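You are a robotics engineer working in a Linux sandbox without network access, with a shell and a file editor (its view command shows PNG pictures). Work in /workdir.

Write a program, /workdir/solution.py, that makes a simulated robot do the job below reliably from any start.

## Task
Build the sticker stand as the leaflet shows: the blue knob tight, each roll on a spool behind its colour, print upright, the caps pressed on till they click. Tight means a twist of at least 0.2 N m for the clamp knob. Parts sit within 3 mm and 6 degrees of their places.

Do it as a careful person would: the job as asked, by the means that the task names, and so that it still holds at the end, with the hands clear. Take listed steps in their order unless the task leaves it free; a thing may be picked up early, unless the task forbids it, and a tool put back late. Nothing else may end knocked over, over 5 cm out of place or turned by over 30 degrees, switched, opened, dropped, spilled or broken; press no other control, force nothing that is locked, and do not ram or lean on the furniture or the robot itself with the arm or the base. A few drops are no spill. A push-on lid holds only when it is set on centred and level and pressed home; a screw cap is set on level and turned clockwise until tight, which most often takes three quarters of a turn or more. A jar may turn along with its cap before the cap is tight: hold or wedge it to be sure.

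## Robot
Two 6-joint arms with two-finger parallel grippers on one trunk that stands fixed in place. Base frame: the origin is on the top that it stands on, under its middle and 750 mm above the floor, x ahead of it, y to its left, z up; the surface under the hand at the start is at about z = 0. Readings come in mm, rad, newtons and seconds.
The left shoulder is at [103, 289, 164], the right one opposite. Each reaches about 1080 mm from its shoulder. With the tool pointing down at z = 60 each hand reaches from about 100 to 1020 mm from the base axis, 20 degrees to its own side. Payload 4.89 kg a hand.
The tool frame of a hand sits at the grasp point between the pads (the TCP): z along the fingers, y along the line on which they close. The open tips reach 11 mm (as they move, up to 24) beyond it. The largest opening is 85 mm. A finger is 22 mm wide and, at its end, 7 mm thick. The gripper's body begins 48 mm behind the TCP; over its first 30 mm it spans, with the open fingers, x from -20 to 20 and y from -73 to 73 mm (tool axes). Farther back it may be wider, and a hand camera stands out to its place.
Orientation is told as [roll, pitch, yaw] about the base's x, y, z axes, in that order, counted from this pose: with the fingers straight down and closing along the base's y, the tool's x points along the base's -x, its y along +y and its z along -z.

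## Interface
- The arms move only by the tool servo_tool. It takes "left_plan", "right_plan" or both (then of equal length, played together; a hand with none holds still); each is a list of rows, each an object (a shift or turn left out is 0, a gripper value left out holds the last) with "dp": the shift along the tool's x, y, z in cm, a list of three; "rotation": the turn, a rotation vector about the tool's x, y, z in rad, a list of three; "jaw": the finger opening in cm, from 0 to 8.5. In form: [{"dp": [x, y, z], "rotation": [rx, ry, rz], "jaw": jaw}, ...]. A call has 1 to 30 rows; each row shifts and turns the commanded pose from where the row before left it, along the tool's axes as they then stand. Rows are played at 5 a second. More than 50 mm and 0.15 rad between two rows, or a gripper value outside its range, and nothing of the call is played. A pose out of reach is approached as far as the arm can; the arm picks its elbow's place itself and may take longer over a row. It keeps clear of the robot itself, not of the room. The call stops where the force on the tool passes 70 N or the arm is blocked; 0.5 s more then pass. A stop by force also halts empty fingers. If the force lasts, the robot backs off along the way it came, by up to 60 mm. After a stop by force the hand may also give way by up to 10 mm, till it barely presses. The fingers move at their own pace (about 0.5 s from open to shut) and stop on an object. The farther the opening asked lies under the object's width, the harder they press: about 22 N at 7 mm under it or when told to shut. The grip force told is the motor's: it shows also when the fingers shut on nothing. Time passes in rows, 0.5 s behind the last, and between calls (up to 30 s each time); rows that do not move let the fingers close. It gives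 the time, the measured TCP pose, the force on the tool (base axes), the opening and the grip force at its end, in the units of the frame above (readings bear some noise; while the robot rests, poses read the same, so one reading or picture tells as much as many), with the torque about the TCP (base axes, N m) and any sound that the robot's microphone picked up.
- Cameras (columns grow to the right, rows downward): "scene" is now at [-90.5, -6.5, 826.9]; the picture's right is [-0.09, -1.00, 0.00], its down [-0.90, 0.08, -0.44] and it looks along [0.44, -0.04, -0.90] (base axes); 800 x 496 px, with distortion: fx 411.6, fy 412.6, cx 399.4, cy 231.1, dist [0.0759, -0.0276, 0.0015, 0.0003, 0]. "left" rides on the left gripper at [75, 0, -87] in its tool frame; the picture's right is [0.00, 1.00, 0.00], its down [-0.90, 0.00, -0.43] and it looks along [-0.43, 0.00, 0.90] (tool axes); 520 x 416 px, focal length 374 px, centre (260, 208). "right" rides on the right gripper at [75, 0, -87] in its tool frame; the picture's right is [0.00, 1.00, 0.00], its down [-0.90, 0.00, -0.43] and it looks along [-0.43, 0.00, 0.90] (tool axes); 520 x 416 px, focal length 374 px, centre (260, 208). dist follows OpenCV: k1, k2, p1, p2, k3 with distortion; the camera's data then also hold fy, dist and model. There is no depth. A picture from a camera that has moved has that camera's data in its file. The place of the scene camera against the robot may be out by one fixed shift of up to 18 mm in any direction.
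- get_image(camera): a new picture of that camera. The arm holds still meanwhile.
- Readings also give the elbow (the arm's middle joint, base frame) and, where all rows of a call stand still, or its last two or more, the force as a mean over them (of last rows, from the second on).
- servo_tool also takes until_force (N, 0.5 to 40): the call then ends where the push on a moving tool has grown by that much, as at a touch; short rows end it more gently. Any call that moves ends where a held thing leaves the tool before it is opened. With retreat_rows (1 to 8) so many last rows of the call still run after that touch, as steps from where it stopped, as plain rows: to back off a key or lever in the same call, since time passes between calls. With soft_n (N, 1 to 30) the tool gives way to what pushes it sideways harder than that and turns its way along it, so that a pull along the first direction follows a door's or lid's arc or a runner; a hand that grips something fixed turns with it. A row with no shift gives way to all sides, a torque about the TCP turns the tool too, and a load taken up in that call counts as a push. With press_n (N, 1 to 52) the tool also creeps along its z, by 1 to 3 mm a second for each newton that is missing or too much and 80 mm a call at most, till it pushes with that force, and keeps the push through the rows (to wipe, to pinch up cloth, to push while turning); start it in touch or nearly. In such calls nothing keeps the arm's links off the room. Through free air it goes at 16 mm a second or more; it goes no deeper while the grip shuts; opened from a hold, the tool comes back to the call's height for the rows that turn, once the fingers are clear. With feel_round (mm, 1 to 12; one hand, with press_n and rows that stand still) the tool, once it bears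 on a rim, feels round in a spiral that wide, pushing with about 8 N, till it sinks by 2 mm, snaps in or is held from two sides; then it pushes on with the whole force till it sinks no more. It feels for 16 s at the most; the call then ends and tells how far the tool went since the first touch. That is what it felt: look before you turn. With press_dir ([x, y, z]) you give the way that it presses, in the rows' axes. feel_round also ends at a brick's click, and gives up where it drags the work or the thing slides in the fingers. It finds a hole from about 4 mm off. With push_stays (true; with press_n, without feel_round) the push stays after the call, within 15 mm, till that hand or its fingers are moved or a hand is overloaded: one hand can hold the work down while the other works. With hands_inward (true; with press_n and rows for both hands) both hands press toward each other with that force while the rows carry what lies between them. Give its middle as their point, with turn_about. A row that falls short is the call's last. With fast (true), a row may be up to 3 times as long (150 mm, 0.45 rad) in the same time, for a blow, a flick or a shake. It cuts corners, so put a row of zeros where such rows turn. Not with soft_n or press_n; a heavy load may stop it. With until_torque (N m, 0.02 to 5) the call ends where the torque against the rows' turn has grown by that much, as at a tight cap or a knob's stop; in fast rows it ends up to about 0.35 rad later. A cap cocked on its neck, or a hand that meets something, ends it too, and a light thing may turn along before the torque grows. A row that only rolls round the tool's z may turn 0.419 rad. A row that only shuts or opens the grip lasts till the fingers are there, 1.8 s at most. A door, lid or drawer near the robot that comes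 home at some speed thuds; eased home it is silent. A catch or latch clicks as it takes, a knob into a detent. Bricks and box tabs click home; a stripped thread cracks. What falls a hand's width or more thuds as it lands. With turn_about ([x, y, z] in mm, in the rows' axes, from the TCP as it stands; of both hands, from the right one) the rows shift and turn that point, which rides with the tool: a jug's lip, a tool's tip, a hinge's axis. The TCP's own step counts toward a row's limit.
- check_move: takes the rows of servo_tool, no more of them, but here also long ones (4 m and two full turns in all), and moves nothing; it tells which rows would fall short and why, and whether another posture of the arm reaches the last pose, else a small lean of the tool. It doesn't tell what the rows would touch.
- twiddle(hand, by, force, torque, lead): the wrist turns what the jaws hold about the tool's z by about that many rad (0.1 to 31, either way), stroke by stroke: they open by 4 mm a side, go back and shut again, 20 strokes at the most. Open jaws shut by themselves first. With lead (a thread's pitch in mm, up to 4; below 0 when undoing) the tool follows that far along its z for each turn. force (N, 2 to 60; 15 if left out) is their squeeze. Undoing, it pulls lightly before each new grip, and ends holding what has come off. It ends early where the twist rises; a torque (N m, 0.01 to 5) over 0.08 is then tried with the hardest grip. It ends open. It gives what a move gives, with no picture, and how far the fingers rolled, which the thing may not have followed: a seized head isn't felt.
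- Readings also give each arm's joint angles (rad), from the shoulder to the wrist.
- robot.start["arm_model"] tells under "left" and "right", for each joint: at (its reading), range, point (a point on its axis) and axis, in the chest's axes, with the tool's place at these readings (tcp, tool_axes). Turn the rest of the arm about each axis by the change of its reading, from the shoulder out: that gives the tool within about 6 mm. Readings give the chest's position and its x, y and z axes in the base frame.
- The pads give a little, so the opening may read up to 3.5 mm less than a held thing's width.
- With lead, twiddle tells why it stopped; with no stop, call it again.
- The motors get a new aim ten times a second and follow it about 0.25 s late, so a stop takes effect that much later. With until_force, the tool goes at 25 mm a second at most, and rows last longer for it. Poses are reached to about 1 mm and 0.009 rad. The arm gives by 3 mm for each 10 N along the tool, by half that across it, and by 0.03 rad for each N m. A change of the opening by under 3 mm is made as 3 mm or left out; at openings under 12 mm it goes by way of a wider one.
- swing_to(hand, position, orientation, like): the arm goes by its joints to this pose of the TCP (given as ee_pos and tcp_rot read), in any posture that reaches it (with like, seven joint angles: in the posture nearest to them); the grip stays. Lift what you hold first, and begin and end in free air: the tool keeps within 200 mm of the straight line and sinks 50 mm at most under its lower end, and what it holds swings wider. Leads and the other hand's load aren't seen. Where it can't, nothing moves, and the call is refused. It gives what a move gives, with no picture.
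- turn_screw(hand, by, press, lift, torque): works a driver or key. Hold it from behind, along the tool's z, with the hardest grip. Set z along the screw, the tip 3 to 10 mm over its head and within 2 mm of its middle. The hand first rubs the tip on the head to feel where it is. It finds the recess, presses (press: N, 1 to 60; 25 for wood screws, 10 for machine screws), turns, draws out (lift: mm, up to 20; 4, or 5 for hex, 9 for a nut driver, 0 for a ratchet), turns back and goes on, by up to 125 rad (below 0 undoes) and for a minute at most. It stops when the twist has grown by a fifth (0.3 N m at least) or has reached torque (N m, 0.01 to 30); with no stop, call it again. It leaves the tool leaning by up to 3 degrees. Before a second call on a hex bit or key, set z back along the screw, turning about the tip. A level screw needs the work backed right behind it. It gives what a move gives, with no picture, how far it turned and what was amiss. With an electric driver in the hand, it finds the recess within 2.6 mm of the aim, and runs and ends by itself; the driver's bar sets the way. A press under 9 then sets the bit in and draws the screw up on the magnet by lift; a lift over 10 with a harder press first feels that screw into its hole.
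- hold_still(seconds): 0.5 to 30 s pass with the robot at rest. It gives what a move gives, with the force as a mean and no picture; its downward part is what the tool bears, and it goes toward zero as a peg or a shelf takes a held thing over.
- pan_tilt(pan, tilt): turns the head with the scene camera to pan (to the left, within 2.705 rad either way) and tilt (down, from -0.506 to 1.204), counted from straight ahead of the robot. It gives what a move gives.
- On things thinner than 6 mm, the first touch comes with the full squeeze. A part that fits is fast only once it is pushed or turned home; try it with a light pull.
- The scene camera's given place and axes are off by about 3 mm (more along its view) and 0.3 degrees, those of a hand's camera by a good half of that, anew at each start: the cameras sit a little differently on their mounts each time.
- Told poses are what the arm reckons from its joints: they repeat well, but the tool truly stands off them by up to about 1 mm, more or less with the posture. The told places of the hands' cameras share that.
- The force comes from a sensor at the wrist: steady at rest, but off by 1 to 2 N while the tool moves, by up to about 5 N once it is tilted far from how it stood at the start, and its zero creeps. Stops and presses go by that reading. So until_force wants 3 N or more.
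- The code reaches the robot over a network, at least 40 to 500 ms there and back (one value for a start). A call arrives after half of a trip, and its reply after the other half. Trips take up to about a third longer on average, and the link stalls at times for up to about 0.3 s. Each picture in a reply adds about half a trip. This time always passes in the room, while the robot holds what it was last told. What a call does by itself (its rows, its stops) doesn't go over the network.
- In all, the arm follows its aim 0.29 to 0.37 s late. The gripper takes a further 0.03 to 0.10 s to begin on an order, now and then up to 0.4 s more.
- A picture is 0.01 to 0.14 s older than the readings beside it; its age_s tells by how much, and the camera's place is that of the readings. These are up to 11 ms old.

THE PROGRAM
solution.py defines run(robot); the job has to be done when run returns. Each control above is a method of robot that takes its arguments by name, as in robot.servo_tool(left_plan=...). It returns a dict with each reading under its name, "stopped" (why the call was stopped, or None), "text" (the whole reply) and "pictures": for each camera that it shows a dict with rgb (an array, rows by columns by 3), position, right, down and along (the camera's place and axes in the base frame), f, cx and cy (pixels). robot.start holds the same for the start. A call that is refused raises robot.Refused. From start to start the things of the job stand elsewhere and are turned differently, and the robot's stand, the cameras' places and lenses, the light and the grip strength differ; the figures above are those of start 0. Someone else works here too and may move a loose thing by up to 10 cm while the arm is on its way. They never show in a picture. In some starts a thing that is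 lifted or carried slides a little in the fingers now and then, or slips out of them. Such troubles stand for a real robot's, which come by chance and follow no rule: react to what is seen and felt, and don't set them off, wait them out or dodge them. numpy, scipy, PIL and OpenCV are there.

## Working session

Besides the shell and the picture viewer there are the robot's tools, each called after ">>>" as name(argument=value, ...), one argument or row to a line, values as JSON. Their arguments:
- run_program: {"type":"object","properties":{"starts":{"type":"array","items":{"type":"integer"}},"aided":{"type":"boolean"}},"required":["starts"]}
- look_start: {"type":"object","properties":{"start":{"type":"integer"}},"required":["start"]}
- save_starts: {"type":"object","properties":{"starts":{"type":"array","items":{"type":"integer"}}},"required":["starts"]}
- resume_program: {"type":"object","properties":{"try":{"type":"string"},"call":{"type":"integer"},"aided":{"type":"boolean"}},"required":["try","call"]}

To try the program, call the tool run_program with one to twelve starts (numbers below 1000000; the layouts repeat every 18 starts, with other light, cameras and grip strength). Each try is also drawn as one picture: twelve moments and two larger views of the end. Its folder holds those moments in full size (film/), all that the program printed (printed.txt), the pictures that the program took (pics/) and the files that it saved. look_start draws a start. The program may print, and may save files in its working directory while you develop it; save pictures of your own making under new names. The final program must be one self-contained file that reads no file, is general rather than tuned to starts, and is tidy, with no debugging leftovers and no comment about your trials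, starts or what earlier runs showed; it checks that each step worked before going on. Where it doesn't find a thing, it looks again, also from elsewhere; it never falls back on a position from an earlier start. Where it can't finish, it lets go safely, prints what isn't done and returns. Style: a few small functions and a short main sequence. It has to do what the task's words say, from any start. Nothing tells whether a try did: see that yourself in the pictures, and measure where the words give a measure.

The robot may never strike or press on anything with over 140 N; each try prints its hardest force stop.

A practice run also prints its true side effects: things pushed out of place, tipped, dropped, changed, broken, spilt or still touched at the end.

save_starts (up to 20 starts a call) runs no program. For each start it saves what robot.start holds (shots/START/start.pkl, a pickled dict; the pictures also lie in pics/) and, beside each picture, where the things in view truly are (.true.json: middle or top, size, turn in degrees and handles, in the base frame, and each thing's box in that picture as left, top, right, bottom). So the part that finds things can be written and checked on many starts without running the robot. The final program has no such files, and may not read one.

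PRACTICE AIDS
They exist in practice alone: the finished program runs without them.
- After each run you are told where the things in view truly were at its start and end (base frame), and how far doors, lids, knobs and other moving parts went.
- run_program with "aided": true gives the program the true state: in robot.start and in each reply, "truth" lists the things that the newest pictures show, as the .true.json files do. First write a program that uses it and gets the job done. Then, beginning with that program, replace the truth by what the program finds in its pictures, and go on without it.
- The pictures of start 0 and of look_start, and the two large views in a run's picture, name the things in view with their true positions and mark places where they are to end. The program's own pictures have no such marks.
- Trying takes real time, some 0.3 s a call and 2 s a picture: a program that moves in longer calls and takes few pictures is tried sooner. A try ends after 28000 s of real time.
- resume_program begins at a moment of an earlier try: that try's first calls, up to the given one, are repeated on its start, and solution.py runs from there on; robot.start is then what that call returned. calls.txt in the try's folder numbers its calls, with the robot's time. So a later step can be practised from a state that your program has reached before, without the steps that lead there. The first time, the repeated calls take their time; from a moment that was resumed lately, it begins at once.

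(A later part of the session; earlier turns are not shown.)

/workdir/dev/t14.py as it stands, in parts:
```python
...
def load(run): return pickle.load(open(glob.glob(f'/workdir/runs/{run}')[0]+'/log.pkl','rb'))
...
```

```bash
cd /workdir; md5sum solution.py; wc -l solution.py; cd dev; cat t21.py; echo ------; cat t22.py; python3 t21.py 045; ls /workdir
```

```text
615d4c278d4f95a22e1ab86ea2a77277  solution.py
1008 solution.py
import glob,json,sys,numpy as np,cv2
rows=[]
for d in sorted(glob.glob(f'/workdir/runs/{sys.argv[1]}_*'),key=lambda s:int(s.split('start')[1])):
    cams=[(f,json.load(open(f))) for f in sorted(glob.glob(d+'/pics/*.json'),key=lambda s:int(s.split('/')[-1].split('_')[0])) if 'scene' not in f and 'true' not in f]
    cams=[(f,c) for f,c in cams if abs(c['position'][2]-237)<4 and abs(c['position'][0]-280)<6]
    last={}
    for f,c in cams: last[int(round(c['position'][1]/50))]=f
    ims=[cv2.imread(last[k].replace('.json','.png'))[::-1,::-1][150:330,170:350] for k in sorted(last,reverse=True)]
    im=np.hstack([cv2.resize((255*(i/255.)**.7).astype(np.uint8),(160,160)) for i in ims]); cv2.putText(im,d.split('start')[1],(2,14),0,.5,(0,255,255),1); rows.append(im)
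cv2.imwrite('/tmp/m.png',np.vstack([np.hstack([np.pad(r,((0,4),(0,8),(0,0))) for r in rows[i:i+3]]) for i in range(0,len(rows),3)]))
------
import glob,json,numpy as np,cv2,sys
def cams(s):
    fs=sorted(glob.glob(f'/workdir/runs/{sys.argv[1]}_start{s}/pics/*.json'),key=lambda s:int(s.split('/')[-1].split('_')[0]))
    return [(f.replace('.json','.png'),json.load(open(f))) for f in fs if 'scene' not in f and 'true' not in f]
def rd(f): return (255*(cv2.imread(f)[::-1,::-1]/255.)**.7).astype(np.uint8)
ims=[]
for s in sys.argv[2:]:
    C=cams(s); P=np.array([c['position'] for f,c in C])
    for i in range(8,len(C)-3):
        if np.hypot(P[i,0]-270,P[i,1])<8 and P[i,2]>300 and abs(P[i+1,2]-237)<5:
            prev=[k for k in range(i) if P[k,2]>300][-1]
            print(s,P[prev:i+4].round().astype(int).tolist())
            for k,n in ((prev,'before'),(i-1,'missed'),(i+2,'after')):
                im=cv2.resize(rd(C[k][0]),(250,200)); cv2.putText(im,f"{s} {n}",(2,14),0,.5,(0,255,255),1); ims.append(im)
cv2.imwrite('/tmp/m.png',np.vstack([np.hstack((ims[i:i+6]+[ims[0]*0]*6)[:6]) for i in range(0,len(ims),6)]))
dev
pics
runs
shots
show_truth.py
solution.py
start0
```

View /tmp/m.png

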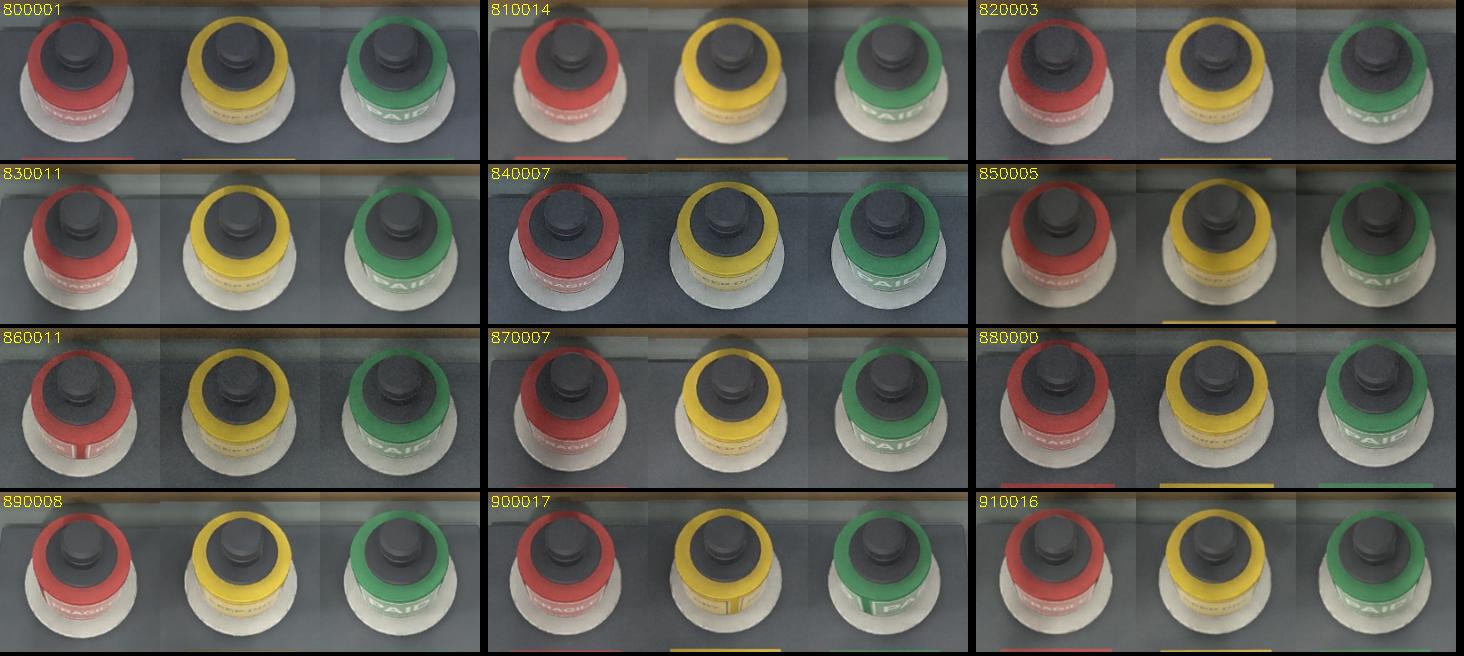

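```bash
cd /workdir; for d in runs/045_*; do echo "== $d"; cat $d/printed.txt; done; cat solution.py | sed -n 1,330p
```

```text
== runs/045_start800001
The sticker stand is built.
== runs/045_start810014
cap: it is not where it was
The sticker stand is built.
== runs/045_start820003
The sticker stand is built.
== runs/045_start830011
spool: it slipped out of the fingers
cap: there is no way to grip it
cap: there is no way to grip it
cap: there is no way to grip it
cap: it has to be stood up and gripped anew
The sticker stand is built.
== runs/045_start840007
cap: it is not where it was
cap: it slipped out of the fingers
The sticker stand is built.
== runs/045_start850005
spool: it slipped out of the fingers
spool: it slipped out of the fingers
spool: it is not where it was
green roll: it slipped out of the fingers
The sticker stand is built.
== runs/045_start860011
guide bar: it slipped out of the fingers
spool: it is not where it was
yellow roll: it slipped out of the fingers
The sticker stand is built.
== runs/045_start870007
green roll: it is not where it was
The sticker stand is built.
== runs/045_start880000
The sticker stand is built.
== runs/045_start890008
spool: it slipped out of the fingers
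spool: it is not where it was
green roll: it slipped out of the fingers
The sticker stand is built.
== runs/045_start900017
The sticker stand is built.
== runs/045_start910016
spool: it is not where it was
The sticker stand is built.
"""Builds the sticker stand: guide bar, clamp knob, three spools, three rolls, three caps.

Lengths are in mm and angles in rad. A place is a 4x4 frame in the base frame; that of a part has its origin in the
middle of its foot and z along its bore. A pose of a hand is (x, y, z, roll, lean, yaw), all angles zero with the
fingers straight down. Things are found by fitting their edges to the pictures of the hand's camera.
"""
from collections import namedtuple
from contextlib import suppress
from itertools import combinations, product

import cv2
import numpy as np
from scipy.ndimage import map_coordinates
from scipy.optimize import least_squares
from scipy.spatial import cKDTree
from scipy.spatial.distance import cdist
from scipy.spatial.transform import Rotation

DOWN = np.diag([-1., 1., -1.])
UP = np.array([0., 0., 1.])


class Setback(Exception):
    """A step went wrong and may be tried again."""


# ---------------------------------------------------------------- geometry

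def unit(vector):
    return vector / np.linalg.norm(vector, axis=-1, keepdims=True)


def turn(vector):
    """The matrix of a rotation vector."""
    return Rotation.from_rotvec(vector).as_matrix()


def turn_of(matrix):
    """The rotation vector of a matrix."""
    return Rotation.from_matrix(matrix).as_rotvec()


def frame(position=(0, 0, 0), axes=np.eye(3)):
    matrix = np.eye(4)
    matrix[:3, :3], matrix[:3, 3] = axes, position
    return matrix


def inverse(place):
    return frame(-place[:3, 3] @ place[:3, :3], place[:3, :3].T)


def apply(place, points):
    return np.asarray(points, float) @ place[:3, :3].T + place[:3, 3]


def nudged(place, change):
    """The place after a shift and a turn about its own origin, both in base axes."""
    return frame(place[:3, 3] + change[:3], turn(change[3:]) @ place[:3, :3])


def apart(place, other):
    """The level distance between two places."""
    return np.linalg.norm(place[:2, 3] - other[:2, 3])


def tilt_of(place):
    return np.arccos(np.clip(place[2, 2], -1, 1))


def upright(place):
    """The place with its tilt taken out."""
    return frame(place[:3, 3], turn(np.arctan2(place[1, 0] - place[0, 1], place[0, 0] + place[1, 1]) * UP))


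def raised(place, height):
    return frame(height * UP) @ place


def tool_frame(pose):
    return frame(pose[:3], turn(pose[5] * UP) @ turn([pose[3], pose[4], 0]) @ DOWN)


def at_height(pose, z):
    return np.r_[pose[:2], z, pose[3:]]


def grid(*spans):
    """All points with one coordinate from each span."""
    return np.stack(np.meshgrid(*spans), -1).reshape(-1, len(spans))


# ---------------------------------------------------------------- what the things look like

def segment(start, end, spacing=4):
    """Points along an edge, each followed by the edge's direction there."""
    start, way = np.array(start, float), np.subtract(end, start)
    length = np.linalg.norm(way)
    count = max(2, int(length / spacing))
    points = start + np.outer((np.arange(count) + 0.5) / count, way)
    return np.hstack([points, np.tile(way / length, (count, 1))])


def ring(radius, z, y=0):
    angle = np.linspace(0, 2 * np.pi, int(12 + 1.2 * radius), endpoint=False)
    cos, sin = np.cos(angle), np.sin(angle)
    return np.column_stack([radius * cos, y + radius * sin, z + 0 * cos, -sin, cos, 0 * cos])


def rectangle(x, y, z, half_x, half_y):
    corners = [(x + i * half_x, y + j * half_y, z) for i, j in ((1, 1), (-1, 1), (-1, -1), (1, -1), (1, 1))]
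    return np.vstack([segment(a, b) for a, b in zip(corners, corners[1:])])


class Shape:
    """Sharp edges on a body of upright drums (y, radius, low, high) and a block (half x, half y, height)."""

    def __init__(self, edges, drums=(), block=(0, 0, 0)):
        self.edges, self.drums, self.block = np.vstack(edges), drums, block
        points = grid(np.r_[-40:41:4], np.r_[-144:145:4], np.r_[2:53:4])
        self.body = points[self.contains(points, 1.5)]
        self.middle = UP * self.body[:, 2].mean() if len(self.body) else None

    def contains(self, points, margin=-0.4):
        x, y, z = np.moveaxis(points, -1, 0)
        half_x, half_y, height = self.block
        inside = (abs(x) < half_x + margin) & (abs(y) < half_y + margin) & (z > -margin) & (z < height + margin)
        for middle, radius, low, high in self.drums:
            inside |= (np.hypot(x, y - middle) < radius + margin) & (z > low - margin) & (z < high + margin)
        return inside

    def lowest(self, place):
        """The height of its lowest point in this place."""
        return apply(place, self.edges[:, :3])[:, 2].min()

    def outline(self, eye):
        """The sharp edges and the drums' sides that can be seen from this point."""
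        edges = [self.edges]
        for (middle, radius, low, high), side in product(self.drums, (-1, 1)):
            distance = np.hypot(eye[0], eye[1] - middle)
            if high - low > 4 and distance > 1.5 * radius:
                angle = np.arctan2(eye[1] - middle, eye[0]) + side * np.arccos(radius / distance)
                x, y = radius * np.cos(angle), middle + radius * np.sin(angle)
                edges.append(segment((x, y, low), (x, y, high)))
        edges = np.vstack(edges)
        rays = unit(eye - edges[:, :3])
        return edges[~self.contains(edges[:, None, :3] + rays[:, None] * np.r_[1:8, 8:70:2][:, None]).any(1)]


def tip_length(opening):
    """How far the fingertips reach beyond the TCP at this opening."""
    return np.interp(opening, [22, 32, 56, 85], [24, 23.4, 19.8, 10.9])


PAD_EDGES = [((-11, 42.55, -25), (-11, 42.55, 6)), ((-7, 42.55, 11.26), (8, 42.55, 11.26)),
             ((11, 43.96, -25), (11, 43.96, 9)), ((11, 49.05, -25), (11, 49.05, 9)),
             ((11, 44.5, -26.3), (11, 48.5, -26.3)), ((11, 43, 11.25), (11, 48, 11.25))]
OPEN_FINGERS = Shape([segment(*np.multiply(edge, (1, side, 1)), 1.5) for edge in PAD_EDGES for side in (-1, 1)])

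# The stand's frame lies on the table under its middle, with x from the labels toward the spindles.
LANES, HOLES, POSTS = (-100, 0, 100), (-95, 0, 95), (-135, -53, 53, 135)
LABEL_X, SPINDLE_X, STUD_X = -22, 35, -55
BOARD_TOP, STAND_TOP, STUD_TIP, SPINDLE_TIP = 8, 20, 42, 83
PRINT_PITCH = 2 * np.pi * 28 / 3
LABELS = Shape([rectangle(LABEL_X, y, STAND_TOP + 0.3, 10, 35) for y in LANES])
PLATE = grid(np.r_[-80:81:8], np.r_[-160:161:8], [STAND_TOP])
PINS = np.vstack([grid([SPINDLE_X], LANES, np.r_[SPINDLE_TIP:20:-6]), grid([STUD_X], HOLES, np.r_[STUD_TIP:20:-6])])
RAIL = grid([105, 115], np.r_[-440:441:8], np.r_[14:39:8])
BOARD_EDGE = rectangle(-25, 0, BOARD_TOP, 140, 440)[:, :3]
LEAFLET = grid([128], np.r_[-210:211:10], np.r_[0:266:10]) @ [[1, 0, 0], [0, 1, 0], [0.55, 0, 1]]

BAR_SHAPE = Shape([rectangle(0, 0, 12, 11, 145), *(ring(3.4, 12, y) for y in HOLES),
                   *(ring(3.5, 52, y) for y in POSTS)], [(y, 4, 12, 52) for y in POSTS], (11, 145, 12))
KNOB_SHAPE = Shape([ring(14.7, 18), ring(15.65, 16.85), ring(15.65, 5.2), ring(3.3, 17.5), ring(6.8, 0), ring(3, 0)],
                   [(0, 6.8, 0, 5), (0, 15.6, 5, 17.3)])
SPOOL_SHAPE = Shape([ring(38.05, 2.3), ring(10, 47), ring(12, 45), ring(4.4, 46), ring(4.4, 0.3)],
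                    [(0, 37.5, 0.5, 2.8), (0, 12, 2, 45.5)])
ROLL_SHAPE = Shape([ring(27.8, 0.6), ring(27.8, 39.45), *(ring(r, z) for r in (12.5, 14.5) for z in (0, 40))],
                   [(0, 28, 0.4, 39.5)])
CAP_SHAPE = Shape([ring(20, 0.9), ring(8.95, 21), ring(10.75, 18.8), ring(4.7, 0)],
                  [(0, 19.5, 0, 1.5), (0, 10.9, 1, 19.3)])

# size: the radius of its coloured patch; width: between the jaws; opening: of the jaws as they come;
# grip: the height of the TCP over its foot; yaw: of the hand as it sets the part on;
# least: the share of its outline that has to show where it is expected.
Part = namedtuple('Part', 'name shape colour size width opening grip yaw least')
BAR = Part('guide bar', BAR_SHAPE, 'white', 9, 22, 42, 27, np.pi / 2, 0.41)
KNOB = Part('clamp knob', KNOB_SHAPE, 'blue', 16, 31.5, 54, 28, np.pi / 2, 0.3)
SPOOL = Part('spool', SPOOL_SHAPE, 'white', 34, 24, 50, 42, 0, 0.33)
ROLLS = [Part(colour + ' roll', ROLL_SHAPE, colour, 28, 56, 82, 34, 0, 0.33) for colour in ('red', 'yellow', 'green')]
CAP = Part('cap', CAP_SHAPE, 'black', 18, 21.5, 44, 27, 0, 0.2)

# seat: where the part's foot ends, in the stand's frame; tip: the top of the pin that it goes on;
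# lowered: the height down to which its foot goes without a twist or a push.
Step = namedtuple('Step', 'part seat tip lowered')
Thing = namedtuple('Thing', 'part place')


# ---------------------------------------------------------------- seeing

class View:
    """One picture of a hand's camera, with the places of that camera and of the tool."""

    def __init__(self, picture, tool, mount, opening):
        self.tool, self.camera, self.opening = tool, tool @ mount, opening
        self.focal, self.centre = picture['f'], np.array([picture['cx'], picture['cy']]) - 0.5
        self.rgb = cv2.GaussianBlur(picture['rgb'].astype(np.float32), (0, 0), 0.8)
        self.last = np.array(self.rgb.shape[1::-1]) - 1
        slope = cv2.Sobel(self.rgb, -1, 1, 0) + 1j * cv2.Sobel(self.rgb, -1, 0, 1)
        energy = (abs(slope) ** 2).sum(2)
        self.grain = np.sqrt(np.median(energy)) / 8
        self.slopes = (slope ** 2).sum(2) / (energy + 8 * np.median(energy) + 200)
        red, green, blue = logs = np.log(np.moveaxis(self.rgb, -1, 0) + 8)
        tints = {'red': (red - np.maximum(green, blue)) * 1.2, 'yellow': (np.minimum(red, green) - blue) * 0.8,
                 'green': (green - np.maximum(red, blue)) * 2.5, 'blue': (blue - np.maximum(red, green)) * 1.8,
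                 'white': logs.min(0) - np.median(logs.min(0)), 'black': np.median(logs.max(0)) + 0.4 - logs.max(0)}
        self.tints = {colour: np.clip(tint, 0, 1) for colour, tint in tints.items()}

    def project(self, points):
        local = apply(inverse(self.camera), points)
        return local[..., :2] / np.maximum(local[..., 2:], 1) * self.focal + self.centre

    def on_plane(self, pixels, z):
        """The points at this height that are seen at these pixels."""
        flat = (np.asarray(pixels, float) - self.centre) / self.focal
        rays = np.concatenate([flat, np.ones_like(flat[..., :1])], -1) @ self.camera[:3, :3].T
        return self.camera[:3, 3] + rays * (z - self.camera[2, 3]) / rays[..., 2:]

    def at(self, image, points):
        """The image's values where these points are seen."""
        pixels = np.clip(np.rint(self.project(points)).astype(int), 0, self.last)
        return image[pixels[..., 1], pixels[..., 0]]

    def ink(self, points):
        """The fine light and dark pattern on a sheet of points."""
        grey = cv2.remap(self.rgb.sum(2), np.float32(self.project(points)), None, cv2.INTER_LINEAR)
        return grey - cv2.GaussianBlur(grey, (0, 0), 5)

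    def shows(self, points):
        """Which points are in the picture and not behind a finger."""
        pixels = self.project(points)
        clear = ((pixels > 4) & (pixels < self.last - 4)).all(-1)
        eye, local = apply(inverse(self.tool), self.camera[:3, 3]), apply(inverse(self.tool), points)
        for x in (12, 0, -12):
            share = (eye[0] - x) / np.maximum(eye[0] - local[..., 0], 1e-6)
            crossing = eye + share[..., None] * (local - eye)
            aside, behind = abs(crossing[..., 1]) - self.opening / 2, tip_length(self.opening) + 1.5 - crossing[..., 2]
            clear &= ~((share < 1) & (behind > 0) & (aside > -1) & (aside < 11 + 0.8 * behind))
        return clear

    def outline(self, shape, place):
        """The shape's edge points that are in sight, in its own frame, and their normals in the picture."""
        edges = shape.outline(apply(inverse(place), self.camera[:3, 3]))
        edges = edges[self.shows(apply(place, edges[:, :3]))]
        points, ahead = edges[:, :3], edges[:, :3] + 0.1 * edges[:, 3:]
        along = (self.project(apply(place, ahead)) - self.project(apply(place, points))) @ [1, 1j]
        return points, 1j * along / (abs(along) + 1e-9)

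    def scores(self, shape, place, shifts=np.zeros((1, 3))):
        """For each shift of the place, the share of the outline that lies on edges of the picture."""
        points, normals = self.outline(shape, place)
        slopes = self.at(self.slopes, apply(place, points) + shifts[:, None])
        return (slopes @ normals.conj() ** 2).real / max(len(points), 50)

    def edges(self, shape, place, reach):
        """Outline points, the picture's edge points within so many pixels of them, and the normals."""
        points, normals = self.outline(shape, place)
        normals = np.column_stack([normals.real, normals.imag])
        steps = np.arange(-reach - 2, reach + 2.01, 0.25)
        line = self.project(apply(place, points))[:, None] + normals[:, None] * steps[:, None]
        colours = np.stack([map_coordinates(plane, line.T, order=1, mode='nearest').T for plane in self.rgb.T], -1)
        contrast, steps, line = np.linalg.norm(colours[:, 4:] - colours[:, :-4], axis=-1), steps[2:-2], line[:, 2:-2]
        peaks = contrast * (contrast >= np.roll(contrast, 1, 1)) * (contrast > np.roll(contrast, -1, 1))
        best = (np.sqrt(peaks) * (abs(steps) <= reach) * np.exp(-0.5 * (steps / reach) ** 2)).argmax(1)
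        strength = peaks[np.arange(len(best)), best] * (abs(steps[best]) <= reach)
        weight = np.clip(contrast - 0.7 * strength[:, None], 0, None) * (abs(steps - steps[best, None]) < 1.3) + 1e-9
        found = (line * weight[..., None]).sum(1) / weight.sum(1)[:, None]
        good = strength > 2 + 2 * self.grain
        return points[good], found[good], normals[good]

    def search(self, shape, place, reach):
        """The score and place of the best shift within this reach along x, y and z."""
        step = 1.5 * np.linalg.norm(place[:3, 3] - self.camera[:3, 3]) / self.focal
        shifts = step * grid(*(np.arange(-int(r / step), int(r / step) + 1) for r in reach))
        scores = self.scores(shape, place, shifts)
        return scores.max(), frame(shifts[scores.argmax()]) @ place

    def refine(self, shape, place, tilt, yaw):
        """The score and place of the best fit nearby; tilt and yaw are how unsure its angles are."""
        spread, guess = np.array([3, 3, 3, tilt, tilt, yaw]), np.zeros(6)
        for reach in (3, 2, 1.5):
            points, found, normals = self.edges(shape, nudged(place, guess * spread), reach)

            def misses(trial):
                errors = ((self.project(apply(nudged(place, trial * spread), points)) - found) * normals).sum(1)
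                return np.r_[np.sign(errors) * np.sqrt(np.log1p((3 * errors / reach) ** 2)), trial]

            guess = least_squares(misses, guess, max_nfev=30).x
        place = nudged(place, guess * spread)
        return self.scores(shape, place)[0], place

    def fit(self, shape, place, reach, tilt=0.002, yaw=0.002):
        """The score and place of the best fit within this reach."""
        return self.refine(shape, self.search(shape, place, reach)[1], tilt, yaw)

    def blobs(self, colour, size, least=0.25):
        """The pixels where a patch of this colour and radius stands out, seen from above."""
        sigma, tint = 0.6 * size * self.focal / self.camera[2, 3], self.tints[colour]
        patch = cv2.GaussianBlur(tint, (0, 0), sigma)
        lift = patch - cv2.GaussianBlur(tint, (0, 0), 2.5 * sigma)
        peaks = (lift == cv2.dilate(lift, np.ones((int(2 * sigma) | 1,) * 2))) & (lift > least / 4) & (patch > least)
        return np.argwhere(peaks)[:, ::-1]


def level_place(start, end, z):
    """The place midway between two points whose y runs from one to the other."""
    x, y = (end - start)[:2]
    return frame([*(start + end)[:2] / 2, z], turn(np.arctan2(-x, y) * UP))


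def find_labels(view):
    """The stand's place and the rolls that its labels ask for, from right to left, or None."""
    patches = []
    for roll in ROLLS:
        mask = cv2.morphologyEx(np.uint8(view.tints[roll.colour] > 0.45), cv2.MORPH_CLOSE, np.ones((5, 5)))
        _, _, boxes, middles = cv2.connectedComponentsWithStats(mask)
        patches.append([(view.on_plane(middle, STAND_TOP), roll)
                        for box, middle in zip(boxes[1:], middles[1:]) if 400 < box[4] < 2500])
    for three in product(*patches):
        (right, middle, left), rolls = zip(*sorted(three, key=lambda patch: patch[0][1]))
```

```bash
cd /workdir/dev; cat > t24.py <<'E'
import glob,json,sys,numpy as np,cv2
rows=[]
for d in sorted(glob.glob(f'/workdir/runs/{sys.argv[1]}_*'),key=lambda s:int(s.split('start')[1])):
    cams=[(f,json.load(open(f))) for f in sorted(glob.glob(d+'/pics/*.json'),key=lambda s:int(s.split('/')[-1].split('_')[0])) if 'scene' not in f and 'true' not in f]
    cams=[(f,c) for f,c in cams if abs(c['position'][2]-237)<4 and abs(c['position'][0]-280)<6]
    last={}
    for f,c in cams: last[int(round(c['position'][1]/50))]=f
    ims=[cv2.imread(last[k].replace('.json','.png'))[::-1,::-1][250:300,205:315] for k in sorted(last,reverse=True)]
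    im=np.hstack([cv2.resize(cv2.normalize(i,None,0,255,cv2.NORM_MINMAX),(260,170),interpolation=cv2.INTER_CUBIC) for i in ims]); cv2.putText(im,d.split('start')[1],(2,14),0,.5,(255,255,0),1); rows.append(im)
cv2.imwrite('/tmp/m1.png',np.vstack([np.hstack([np.pad(r,((0,4),(0,8),(0,0))) for r in rows[i:i+2]]) for i in range(0,len(rows),2)]))
E
python3 t24.py 045; python3 t22.py 045 810014 840007 850005 860011 870007 890008 910016; cat t23.py; sed -n 330,700p ../solution.py
```

```text
810014 [[280, -317, 389], [203, -316, 222], [204, -315, 119], [269, -2, 390], [278, 9, 237], [279, -315, 389], [364, -314, 250]]
840007 [[202, -276, 390], [126, -276, 222], [127, -276, 122], [270, -1, 390], [280, 58, 237], [200, -277, 389], [243, -306, 249]]
840007 [[281, -366, 391], [281, -366, 251], [207, -367, 222], [206, -366, 122], [271, 0, 389], [281, -40, 236], [322, -182, 390], [314, -228, 249]]
850005 [[232, 204, 391], [160, 203, 222], [161, 204, 137], [269, -1, 392], [279, -41, 238], [235, 204, 391], [235, 204, 251]]
850005 [[299, 311, 391], [300, 309, 252], [226, 309, 223], [226, 308, 137], [269, 0, 392], [280, 58, 238], [300, 309, 391], [301, 308, 251]]
850005 [[300, 309, 391], [301, 308, 251], [225, 310, 223], [226, 310, 136], [270, 0, 391], [280, 59, 238], [301, 309, 391], [392, 295, 251]]
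850005 [[380, -273, 390], [306, -274, 222], [306, -274, 129], [269, 1, 390], [280, -140, 236], [380, -274, 390], [380, -274, 250]]
860011 [[188, -40, 392], [188, -115, 223], [187, -113, 122], [270, 0, 392], [264, -115, 238], [188, -38, 392], [187, -115, 222]]
860011 [[301, 311, 392], [224, 311, 224], [225, 311, 137], [269, 0, 391], [280, 60, 238], [300, 311, 391], [382, 261, 251]]
860011 [[286, -276, 390], [210, -276, 221], [210, -276, 128], [270, 0, 390], [281, -40, 236], [285, -276, 389], [285, -276, 250]]
870007 [[380, -324, 390], [306, -324, 221], [305, -325, 128], [270, 0, 390], [281, -189, 236], [381, -324, 389], [289, -337, 249]]
890008 [[359, 200, 391], [284, 200, 224], [284, 200, 137], [269, 0, 392], [279, -141, 239], [358, 200, 390], [359, 201, 251]]
890008 [[358, 200, 390], [359, 201, 251], [284, 201, 223], [285, 200, 137], [270, -1, 391], [280, -141, 238], [357, 201, 391], [231, 205, 252]]
890008 [[382, -273, 390], [307, -273, 222], [306, -274, 129], [270, 1, 390], [281, -139, 237], [380, -273, 389], [380, -274, 250]]
910016 [[361, 198, 392], [285, 200, 223], [286, 201, 137], [271, 1, 392], [281, -140, 238], [361, 202, 392], [388, 210, 252]]
from ot import *
import json
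def cams(run):
    fs=sorted(glob.glob(f'/workdir/runs/{run}/pics/*.json'),key=lambda s:int(s.split('/')[-1].split('_')[0]))
    return [(f,json.load(open(f))) for f in fs if 'scene' not in f and 'true' not in f]
MOUNT=frame([75,0,-87],Rotation.from_matrix(np.transpose([[0,1,0],[-.902,0,-.431],[-.431,0,.902]])).as_matrix())
def view(f,c,w):
    pic=dict(c,rgb=cv2.imread(f.replace('.json','.png'))[...,::-1]); v=View(pic,camf(c)@inverse(MOUNT),MOUNT,w); v.raw=pic['rgb']; return v
def at(run,pos,w): return view(*min(cams(run),key=lambda fc:np.linalg.norm(np.subtract(fc[1]['position'],pos))),w)
if __name__=='__main__':
  ims=[];names=[]
  for run,pos,w,guess in (('044_start680014',(279,59,186),21.4,(355,60,72)),('044_start680014',(279,59,203),21.4,(355,60,89)),('044_start670005',(243,-441,139),44,(261,-453,8)),('044_start670005',(241,-453,141),44,(261,-453,8))):
    v=at(run,pos,w); s,p=v.fit(CAP_SHAPE,frame(guess),(8,8,12)); print(run,pos,round(s,2),p[:3,3],has_colour(v,CAP,p),'grain',round(v.grain,2))
    ims.append(overlay(v,CAP_SHAPE,p,half=85,size=340)); names.append(f'{run[-6:]} {s:.2f}')
  sheet(ims,4,names=names)
        (right, middle, left), rolls = zip(*sorted(three, key=lambda patch: patch[0][1]))
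        if abs(np.linalg.norm(left - right) - 200) < 25 and np.linalg.norm((left + right) / 2 - middle) < 15:
            score, place = view.fit(LABELS, level_place(right, left, 0) @ frame([-LABEL_X, 0, 0]), (6, 12, 0), yaw=0.03)
            if score > 0.6:
                return upright(place), rolls


def label_words(view, stand, lane):
    """The word on a label in several sizes, each repeated as it is round a roll."""
    along = np.arange(0, 2 * PRINT_PITCH, 0.5) % PRINT_PITCH - PRINT_PITCH / 2
    along, up = np.meshgrid(along, np.arange(10, -10, -0.5))
    sheets = [np.dstack([LABEL_X + np.clip(up / size, -8, 8), lane - np.clip(along / size, -32, 32),
                         np.full_like(up, STAND_TOP)]) for size in np.geomspace(0.7, 1.25, 20)]
    return [view.ink(apply(stand, sheet)) for sheet in sheets]


def by_its_print(view, place, words):
    """A roll's place with z toward the top of its print; where that cannot be read, toward its upper end."""
    def match(trial):
        eye = apply(inverse(trial), view.camera[:3, 3])
        angle, z = np.meshgrid(np.arctan2(eye[1], eye[0]) + np.arange(-24, 24, 0.5) / 28, np.arange(28, 12, -0.5))
        side = view.ink(apply(trial, np.dstack([28 * np.cos(angle), 28 * np.sin(angle), z])))
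        return max(cv2.matchTemplate(word, side, cv2.TM_CCOEFF_NORMED).max() for word in words) + 0.06 * trial[2, 2]

    return max(place, place @ frame([0, 0, 40], DOWN), key=match)


def by_its_hub(view, place):
    """A knob's place with its foot at the end where brass shows; where none does, the lower end or the one given."""
    def brass(trial):
        return view.at(view.tints['yellow'], apply(trial, ring(5, 1.5)[:, :3])).mean() + 0.1 * trial[2, 2]

    flipped = place @ frame([0, 0, 22.3], DOWN)
    return flipped if brass(flipped) > brass(place) + 0.1 else place


def has_colour(view, part, place):
    """Whether the part's own colour, and no other, shows on its body."""
    radius, z = (8, 12) if part is BAR else max((drum[1] - 4, drum[3]) for drum in part.shape.drums)
    points = apply(place, ring(radius, z)[:, :3] * [1, 16 if part is BAR else 1, 1])
    points = points[view.shows(points)]
    tints = {colour: np.median(view.at(tint, points)) if len(points) else 0 for colour, tint in view.tints.items()}
    least = 0.2 if part.colour == 'white' else 0.42
    return tints[part.colour] >= max(least, tints['red'], tints['yellow'], tints['green'], tints['blue'])


def floor_at(stand, point):
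    """The height of the stand, the board or the table under a point."""
    x, y, _ = apply(inverse(stand), point)
    return STAND_TOP if abs(x) < 80 and abs(y) < 160 else BOARD_TOP if abs(x + 25) < 140 and abs(y) < 440 else 0


def resting(view, stand, pixel, part, axes=np.eye(3)):
    """The place of a part with these axes that is seen at this pixel and rests on what is under it."""
    middle = axes @ part.shape.middle
    height = middle[2] - part.shape.lowest(frame(axes=axes))
    floor = floor_at(stand, view.on_plane(pixel, BOARD_TOP + height))
    return frame(view.on_plane(pixel, floor + height) - middle, axes)


def guesses(view, stand, part):
    """Rough places where the part may stand: its coloured patch or, for the bar, its two outer holes."""
    if part is not BAR:
        return [resting(view, stand, pixel, part) for pixel in view.blobs(part.colour, part.size)]
    bright = cv2.medianBlur(np.uint8(255 * view.tints['white']), 15) > 50
    holes = [view.on_plane(pixel, STAND_TOP) for pixel in view.blobs('black', 3.4) if bright[pixel[1], pixel[0]]]
    return [level_place(a, b, BOARD_TOP) for a, b in combinations(holes, 2) if abs(np.linalg.norm(a - b) - 190) < 12
            and min(np.linalg.norm((a + b) / 2 - hole) for hole in holes) < 6]


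def follow(view, part, place, reach, tilts=(), least=0.47):
    """The part's place if it is seen near this one, or None; tilts are turns of it that are worth a try."""
    yaw = 0.05 if part is BAR or tilt_of(place) > 0.3 else 0.002
    fits = [view.fit(part.shape, nudged(place, np.r_[0, 0, 0, tilt]), reach, 0.08, yaw) for tilt in ((0, 0, 0), *tilts)]
    score, best = max(fits, key=lambda fit: fit[0])
    if tilt_of(place) < 0.3:
        level_score, level = view.fit(part.shape, upright(place), reach, 1e-6, yaw)
        if level_score > score - 0.06:
            score, best = level_score, level
    return best if score > least else None


def tilts_about(place):
    """Small turns either way about the x and y axes of a place."""
    return 0.11 * np.vstack([place[:3, :2].T, -place[:3, :2].T])


def likeness(view, part, place):
    """How like the part's silhouette a patch of its colour near this place is, and the place moved on to it."""
    centre = apply(place, part.shape.middle)
    middle, zoom = view.project(centre), 14 / part.size * np.linalg.norm(centre - view.camera[:3, 3]) / view.focal
    patch = cv2.warpAffine(view.tints[part.colour], np.c_[zoom * np.eye(2), 34 - zoom * middle], (69, 69))
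    mask = np.zeros((49, 49), np.float32)
    for _, radius, low, high in part.shape.drums:
        rim = view.project(apply(place, np.vstack([ring(radius, low), ring(radius, high)])[:, :3]))
        cv2.fillConvexPoly(mask, cv2.convexHull(np.int32(np.rint((rim - middle) * zoom + 24))), 1)
    matches = cv2.matchTemplate(patch, mask, cv2.TM_CCOEFF_NORMED, mask=cv2.dilate(mask, np.ones((9, 9))))
    _, match, _, best = cv2.minMaxLoc(np.nan_to_num(matches, posinf=0))
    start, end = view.on_plane([middle, middle + np.subtract(best, 10) / zoom], centre[2])
    return match, frame(end - start) @ place


def toppled_guesses(view, stand, part):
    """Places that suit the silhouettes of parts which are in full view and do not stand on their foot."""
    headings = np.linspace(0, 2 * np.pi, 24, endpoint=False)
    turns = [turn(heading * UP) @ turn([0, tilt, 0]) for tilt in (0.5, 1.05, np.pi / 2, 2.05) for heading in headings]
    for pixel in view.blobs(part.colour, 0.6 * part.size, least=0.1):
        if view.shows(apply(resting(view, stand, pixel, part), part.shape.body)).mean() > 0.9:
            matches = [likeness(view, part, resting(view, stand, pixel, part, axes)) for axes in [*turns, DOWN]]
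            yield from (place for match, place in sorted(matches, key=lambda match: -match[0])[:8] if match > 0.66)


def find_parts(view, stand, toppled=()):
    """All standing parts in a picture from above, and toppled ones of some kinds; at one spot the best fit counts."""
    found = [Thing(BAR, follow(view, BAR, guess, (5, 5, 6), tilts_about(guess), least=0.55))
             for guess in guesses(view, stand, BAR)]
    for part in (KNOB, SPOOL, *ROLLS, CAP):
        found += [Thing(part, follow(view, part, guess, (14, 14, 0))) for guess in guesses(view, stand, part)]
        if part in toppled:
            found += [Thing(part, follow(view, part, guess, (3, 3, 0))) for guess in toppled_guesses(view, stand, part)]
    found = [thing for thing in found if thing.place is not None and has_colour(view, *thing)]
    found.sort(key=lambda thing: 0.08 * (tilt_of(thing.place) > 0.03) - view.scores(thing.part.shape, thing.place)[0])
    return [thing for rank, thing in enumerate(found) if not any(overlap(thing, other) for other in found[:rank])]


def overlap(thing, other):
    """Whether two things lie at one spot."""
    middles = [apply(place, part.shape.middle)[:2] for part, place in (thing, other)]
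    return np.linalg.norm(middles[0] - middles[1]) < 22


# ---------------------------------------------------------------- moving

HOME = np.array([300, 0, 280, 0, 0.445, 0])
LOOKOUTS = [(270, 0), (270, 300), (270, -300), (170, 150), (170, -150),
            (340, 420), (340, -420), (170, 420), (170, -420)]


def rows(start, goal, step, swing=0.13):
    """Rows for servo_tool along the straight line between two poses."""
    change = goal - start
    count = int(np.ceil(max(np.linalg.norm(change[:3]) / step, np.linalg.norm(change[3:]) / swing, 1)))
    tools = [tool_frame(pose) for pose in np.linspace(start, goal, count + 1)]
    moves = [inverse(before) @ after for before, after in zip(tools, tools[1:])]
    return [{'dp': (move[:3, 3] / 10).tolist(), 'rotation': turn_of(move[:3, :3]).tolist()} for move in moves]


def way_out(pose):
    """The two poses on the way from a grip: back along the fingers, then up till they are clear over everything."""
    back = pose - np.r_[45 * tool_frame(pose)[:3, 2], 0, 0, 0]
    return back, at_height(back, max(back[2], 135))


def camera_frame(picture):
    axes = np.transpose([picture['right'], picture['down'], picture['along']])
    return frame(picture['position'], Rotation.from_matrix(axes).as_matrix())


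class Arm:
    """One arm: pose is where it is read to be, aim where it was sent, held the Thing in its jaws, in tool axes."""

    def __init__(self, robot, side):
        self.robot, self.side, self.sign = robot, side, 1 if side == 'left' else -1
        self.held, self.held_width, self.opening, self.heard = None, 0, 85, ''
        self.read(robot.start)
        self.aim = self.pose
        self.told_mount = self.mount = inverse(tool_frame(self.pose)) @ camera_frame(robot.start['pictures'][side])

    def pose_of(self, tool):
        """The pose of a tool frame, with its yaw within the wrist's range."""
        axes, middle = frame(axes=tool[:3, :3] @ DOWN), -0.75 * self.sign
        level = upright(axes)
        yaw = (np.arctan2(level[1, 0], level[0, 0]) - middle + np.pi) % (2 * np.pi) - np.pi + middle
        return np.array([*tool[:3, 3], *turn_of((inverse(level) @ axes)[:3, :3])[:2], yaw])

    def read(self, reply):
        axes = Rotation.from_euler('xyz', reply[self.side + '_tcp_rot']).as_matrix() @ DOWN
        self.pose = self.pose_of(frame(reply[self.side + '_ee_pos'], axes))
        self.push, self.width = reply[self.side + '_ft_force'][2], reply[self.side + '_width']
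        self.heard += str(reply.get('heard'))
        return reply

    def near(self, goal):
        return np.linalg.norm((self.pose - goal)[:3]) < 3 and np.linalg.norm((self.pose - goal)[3:]) < 0.03

    def play(self, plan, **options):
        """Plays the rows and tells whether they were stopped."""
        for first in range(0, len(plan), 30):
            reply = self.read(self.robot.servo_tool(**{self.side + '_plan': plan[first:first + 30]}, **options))
            if self.held and ('left the tool' in reply['text'] or self.width < self.held_width - 4):
                self.held, self.aim = None, self.pose
                raise Setback('it slipped out of the fingers')
            if reply['stopped'] or 'out of reach' in reply['text']:
                break
        return bool(reply['stopped'])

    def go(self, goal, step=40):
        """Goes straight to the goal and checks that it got there."""
        for _ in range(3):
            stopped = self.play(rows(self.aim, goal, step))
            if self.near(goal) and not stopped:
                self.aim = goal + 0.3 * (self.pose - goal)
                return
            self.aim = self.pose
            if stopped:
                break
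        raise Setback('the arm did not get to its aim')

    def probe(self, goal, step, force=6):
        """Goes gently toward the goal and tells whether it met this much force on the way."""
        start, way = self.aim, goal - self.aim
        touched = self.play(rows(start, goal, step), until_force=force)
        self.aim = start + way * (way[:3] @ (self.pose - start)[:3] / (way[:3] @ way[:3]) if touched else 1)
        if not self.near(self.aim):
            self.aim = self.pose
        return touched

    def press(self, force, roll=0, **options):
        """Pushes along the fingers, rolling clockwise about them if asked, then takes the push off."""
        self.play([{}] * 6 + [{'rotation': [0, 0, roll / 4]}] * 4, press_n=force, **options)
        for _ in range(4):
            if self.push > 5:
                self.play([{'dp': [0, 0, -0.03 * self.push]}])
        self.aim = self.pose

    def jaw(self, opening):
        """Opens the jaws this far, or shuts them at 0."""
        if opening:
            self.held, self.opening = None, opening
        self.play([{'jaw': opening / 10}])

    def reaches(self, *goals):
        """Whether the arm can go through these poses."""
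        plan = [row for start, goal in zip([self.aim, *goals], goals) for row in rows(start, goal, 150, 0.7)]
        return 'every row' in self.robot.check_move(**{self.side + '_plan': plan})['text']

    def links(self, tool):
        """Points along the arm, from the wrist's last joint to the elbow, with the tool in this place."""
        shoulder, last = np.array([60, 420 * self.sign, 164]), apply(tool, [0, 0, -242])
        x, y, _ = last - shoulder
        across = turn((np.arctan2(y, x) + self.sign * np.arcsin(min(1, 133 / np.hypot(x, y)))) * UP)[:, 1]
        middle = last - 100 * unit(np.cross(tool[:3, 2], across))
        first = middle + 127 * self.sign * across
        half = (first - shoulder) / 2
        elbow = shoulder + half + unit(np.cross(half, across)) * np.sqrt(max(408 ** 2 - half @ half, 0))
        return np.vstack([last, middle, np.linspace(first, elbow, 7)])

    def room(self, tool, opening, obstacles):
        """About how far the hand and the arm, here and drawn back, stay from these points, the table and its edges."""
        links = np.vstack([self.links(tool), self.links(tool @ frame([0, 0, -45]))])
        gaps = np.r_[cdist(links, obstacles).min(1), links[:, 2] - BOARD_TOP, 640 - abs(links[:, :2]).max(1)]
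        return min(gaps.min() - 75, room_for(tool, opening, obstacles))

    def look(self):
        picture = self.robot.get_image(camera=self.side)['pictures'][self.side]
        return View(picture, camera_frame(picture) @ inverse(self.told_mount), self.mount, self.width)

    def calibrate(self):
        """Finds how the camera sits on the hand from where it sees the wide open fingers."""
        view = self.look()
        view.opening = np.inf
        score, tool = view.fit(OPEN_FINGERS, view.tool, (6, 5, 8))
        if score > 0.5:
            self.mount = inverse(tool) @ view.camera

    def go_over(self, spot, height=280):
        """Brings the camera over this spot, or as near to it as the arm can, looking straight down."""
        for share, yaw in product((1, 0.85, 0.7, 0.4), np.array([0, 0.8, -0.8]) * self.sign):
            x, y = LOOKOUTS[0] + share * np.subtract(spot, LOOKOUTS[0])
            pose = np.array([x + 30 * np.cos(yaw), y + 30 * np.sin(yaw), height, 0, 0.445, yaw])
            if self.reaches(pose):
                return self.go(pose)

    def go_aside(self, parked):
        """Goes to its own side: high and out of the other arm's way, or low and ready for work."""
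        self.go(np.array([370, self.sign * 170, 350, 0, 0, 0]))
        if parked:
            self.go(np.array([270, self.sign * 115, 670, 0, 0, 0]))


# ---------------------------------------------------------------- choosing grips

# place: of the part, turned about its bore to suit; tool: the tool's frame in that place; width: between the jaws;
# cost: how much worse it is than the best grip of its kind.
Grip = namedtuple('Grip', 'place tool width opening cost')
LEAN_LIMITS = (-0.5, 1.05)


def room_for(tool, opening, obstacles):
    """About how far the hand, with its camera and wrist, stays from these points."""
    x, y, z = apply(inverse(tool), obstacles).T
    behind = tip_length(opening) - z
    half_y = np.interp(behind, [0, 37, 60], [opening / 2 + 7, opening / 2 + 18, 73])
    front, back = np.interp(-z, [40, 60], [11, 100]), np.interp(-z, [40, 48, 78, 130], [11, 20, 38, 60])
    return np.max([x - front, -x - back, abs(y) - half_y, -behind], 0).min(initial=np.inf)


def slant_of(held):
    """The lean of the hand at which a part held like this stands upright."""
    return np.arctan2(held[0, 2], -held[2, 2])


def straight_grips(part, place):
    """Grips along the bore, fit for setting the part on."""
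    spins = np.linspace(0, 2 * np.pi, 2 if part is BAR else 16, endpoint=False)
    offsets = (0, 30, -30, 75, -75) if part is BAR else (0,)
    return [Grip(place @ frame(axes=turn(spin * UP)), tool_frame([0, y, part.grip, 0, 0, part.yaw]),
                 part.width, part.opening, abs(y) / 25) for spin, y in product(spins, offsets) if tilt_of(place) < 0.5]


def slanted_grips(part, place):
    """Grips across the longest drum that the fingers can get at, fit for standing the part up somewhere else."""
    body, ground, grips = apply(place, part.shape.body), part.shape.lowest(place), []
    yaws = np.linspace(0, 2 * np.pi, 2 if abs(place[2, 2]) < 0.95 else 16, endpoint=False)
    yaws += np.arctan2(place[1, 2], place[0, 2])
    for y, radius, low, high in sorted(part.shape.drums, key=lambda drum: drum[2] - drum[3]):
        for share, yaw, lean in product((0.5, 0.75), yaws, np.r_[-2:3] / 4):
            pinch, width = apply(place, [0, y, low + share * (high - low)]), 2 * radius
            depth = min(max(10, 0.6 * radius), (pinch[2] - ground - 2 - 9 * abs(np.sin(lean))) / np.cos(lean))
            tool = tool_frame([*pinch, 0, lean, yaw]) @ frame([0, 0, depth - tip_length(width)])
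            wider = body[abs(apply(inverse(tool), body)[:, 1]) > radius + 2]
            if depth > 4 and room_for(tool, width, wider) > 0:
                slant = slant_of(inverse(tool) @ place)
                cost = abs(slant) + 5 * abs(slant - np.clip(slant, *LEAN_LIMITS))
                grips.append(Grip(place, inverse(place) @ tool, width, min(85, width + 22), cost))
        if grips:
            break
    return grips


# ---------------------------------------------------------------- the job

class Bench:
    """The two arms, the one at work, and what is known of the stand and of the loose and fitted parts."""

    def __init__(self, robot):
        self.robot, self.arm, self.idle_arm = robot, Arm(robot, 'left'), Arm(robot, 'right')
        self.stand, self.words, self.loose, self.fitted, self.upset = None, {}, [], [], set()

    def spread_arms(self):
        """Takes each hand to its own side, beginning with the one that is more in the other's way."""
        for arm in sorted((self.arm, self.idle_arm), key=lambda arm: arm.sign * arm.pose[1]):
            arm.go_aside(parked=False)

    def change_arms(self):
        """Parks the arm at work and brings in the other."""
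        self.arm.go_aside(parked=True)
        self.arm, self.idle_arm = self.idle_arm, self.arm
        self.arm.go_aside(parked=False)
        self.arm.jaw(85)
        self.arm.go_over(LOOKOUTS[0])
        self.arm.calibrate()

    def seat(self, step):
        return self.stand @ frame(step.seat)

    def fitted_things(self):
        return [Thing(step.part, self.seat(step)) for step in self.fitted]

    def obstacles(self, but=None):
        """Points all over everything on the table, but for one thing."""
        things = [thing for thing in self.loose if not (but and overlap(thing, but))] + self.fitted_things()
        return np.vstack([apply(self.stand, np.vstack([PLATE, PINS, RAIL, BOARD_EDGE, LEAFLET])),
                          *(apply(place, part.shape.body) for part, place in things)])

    def is_loose(self, thing):
        """Tells a loose part from a fitted one and from the drawings on the leaflet."""
        x, y, _ = apply(inverse(self.stand), thing.place[:3, 3])
        return (x < 110 or abs(y) > 230) and not any(overlap(thing, other) for other in self.fitted_things())

    def find_stand(self):
```

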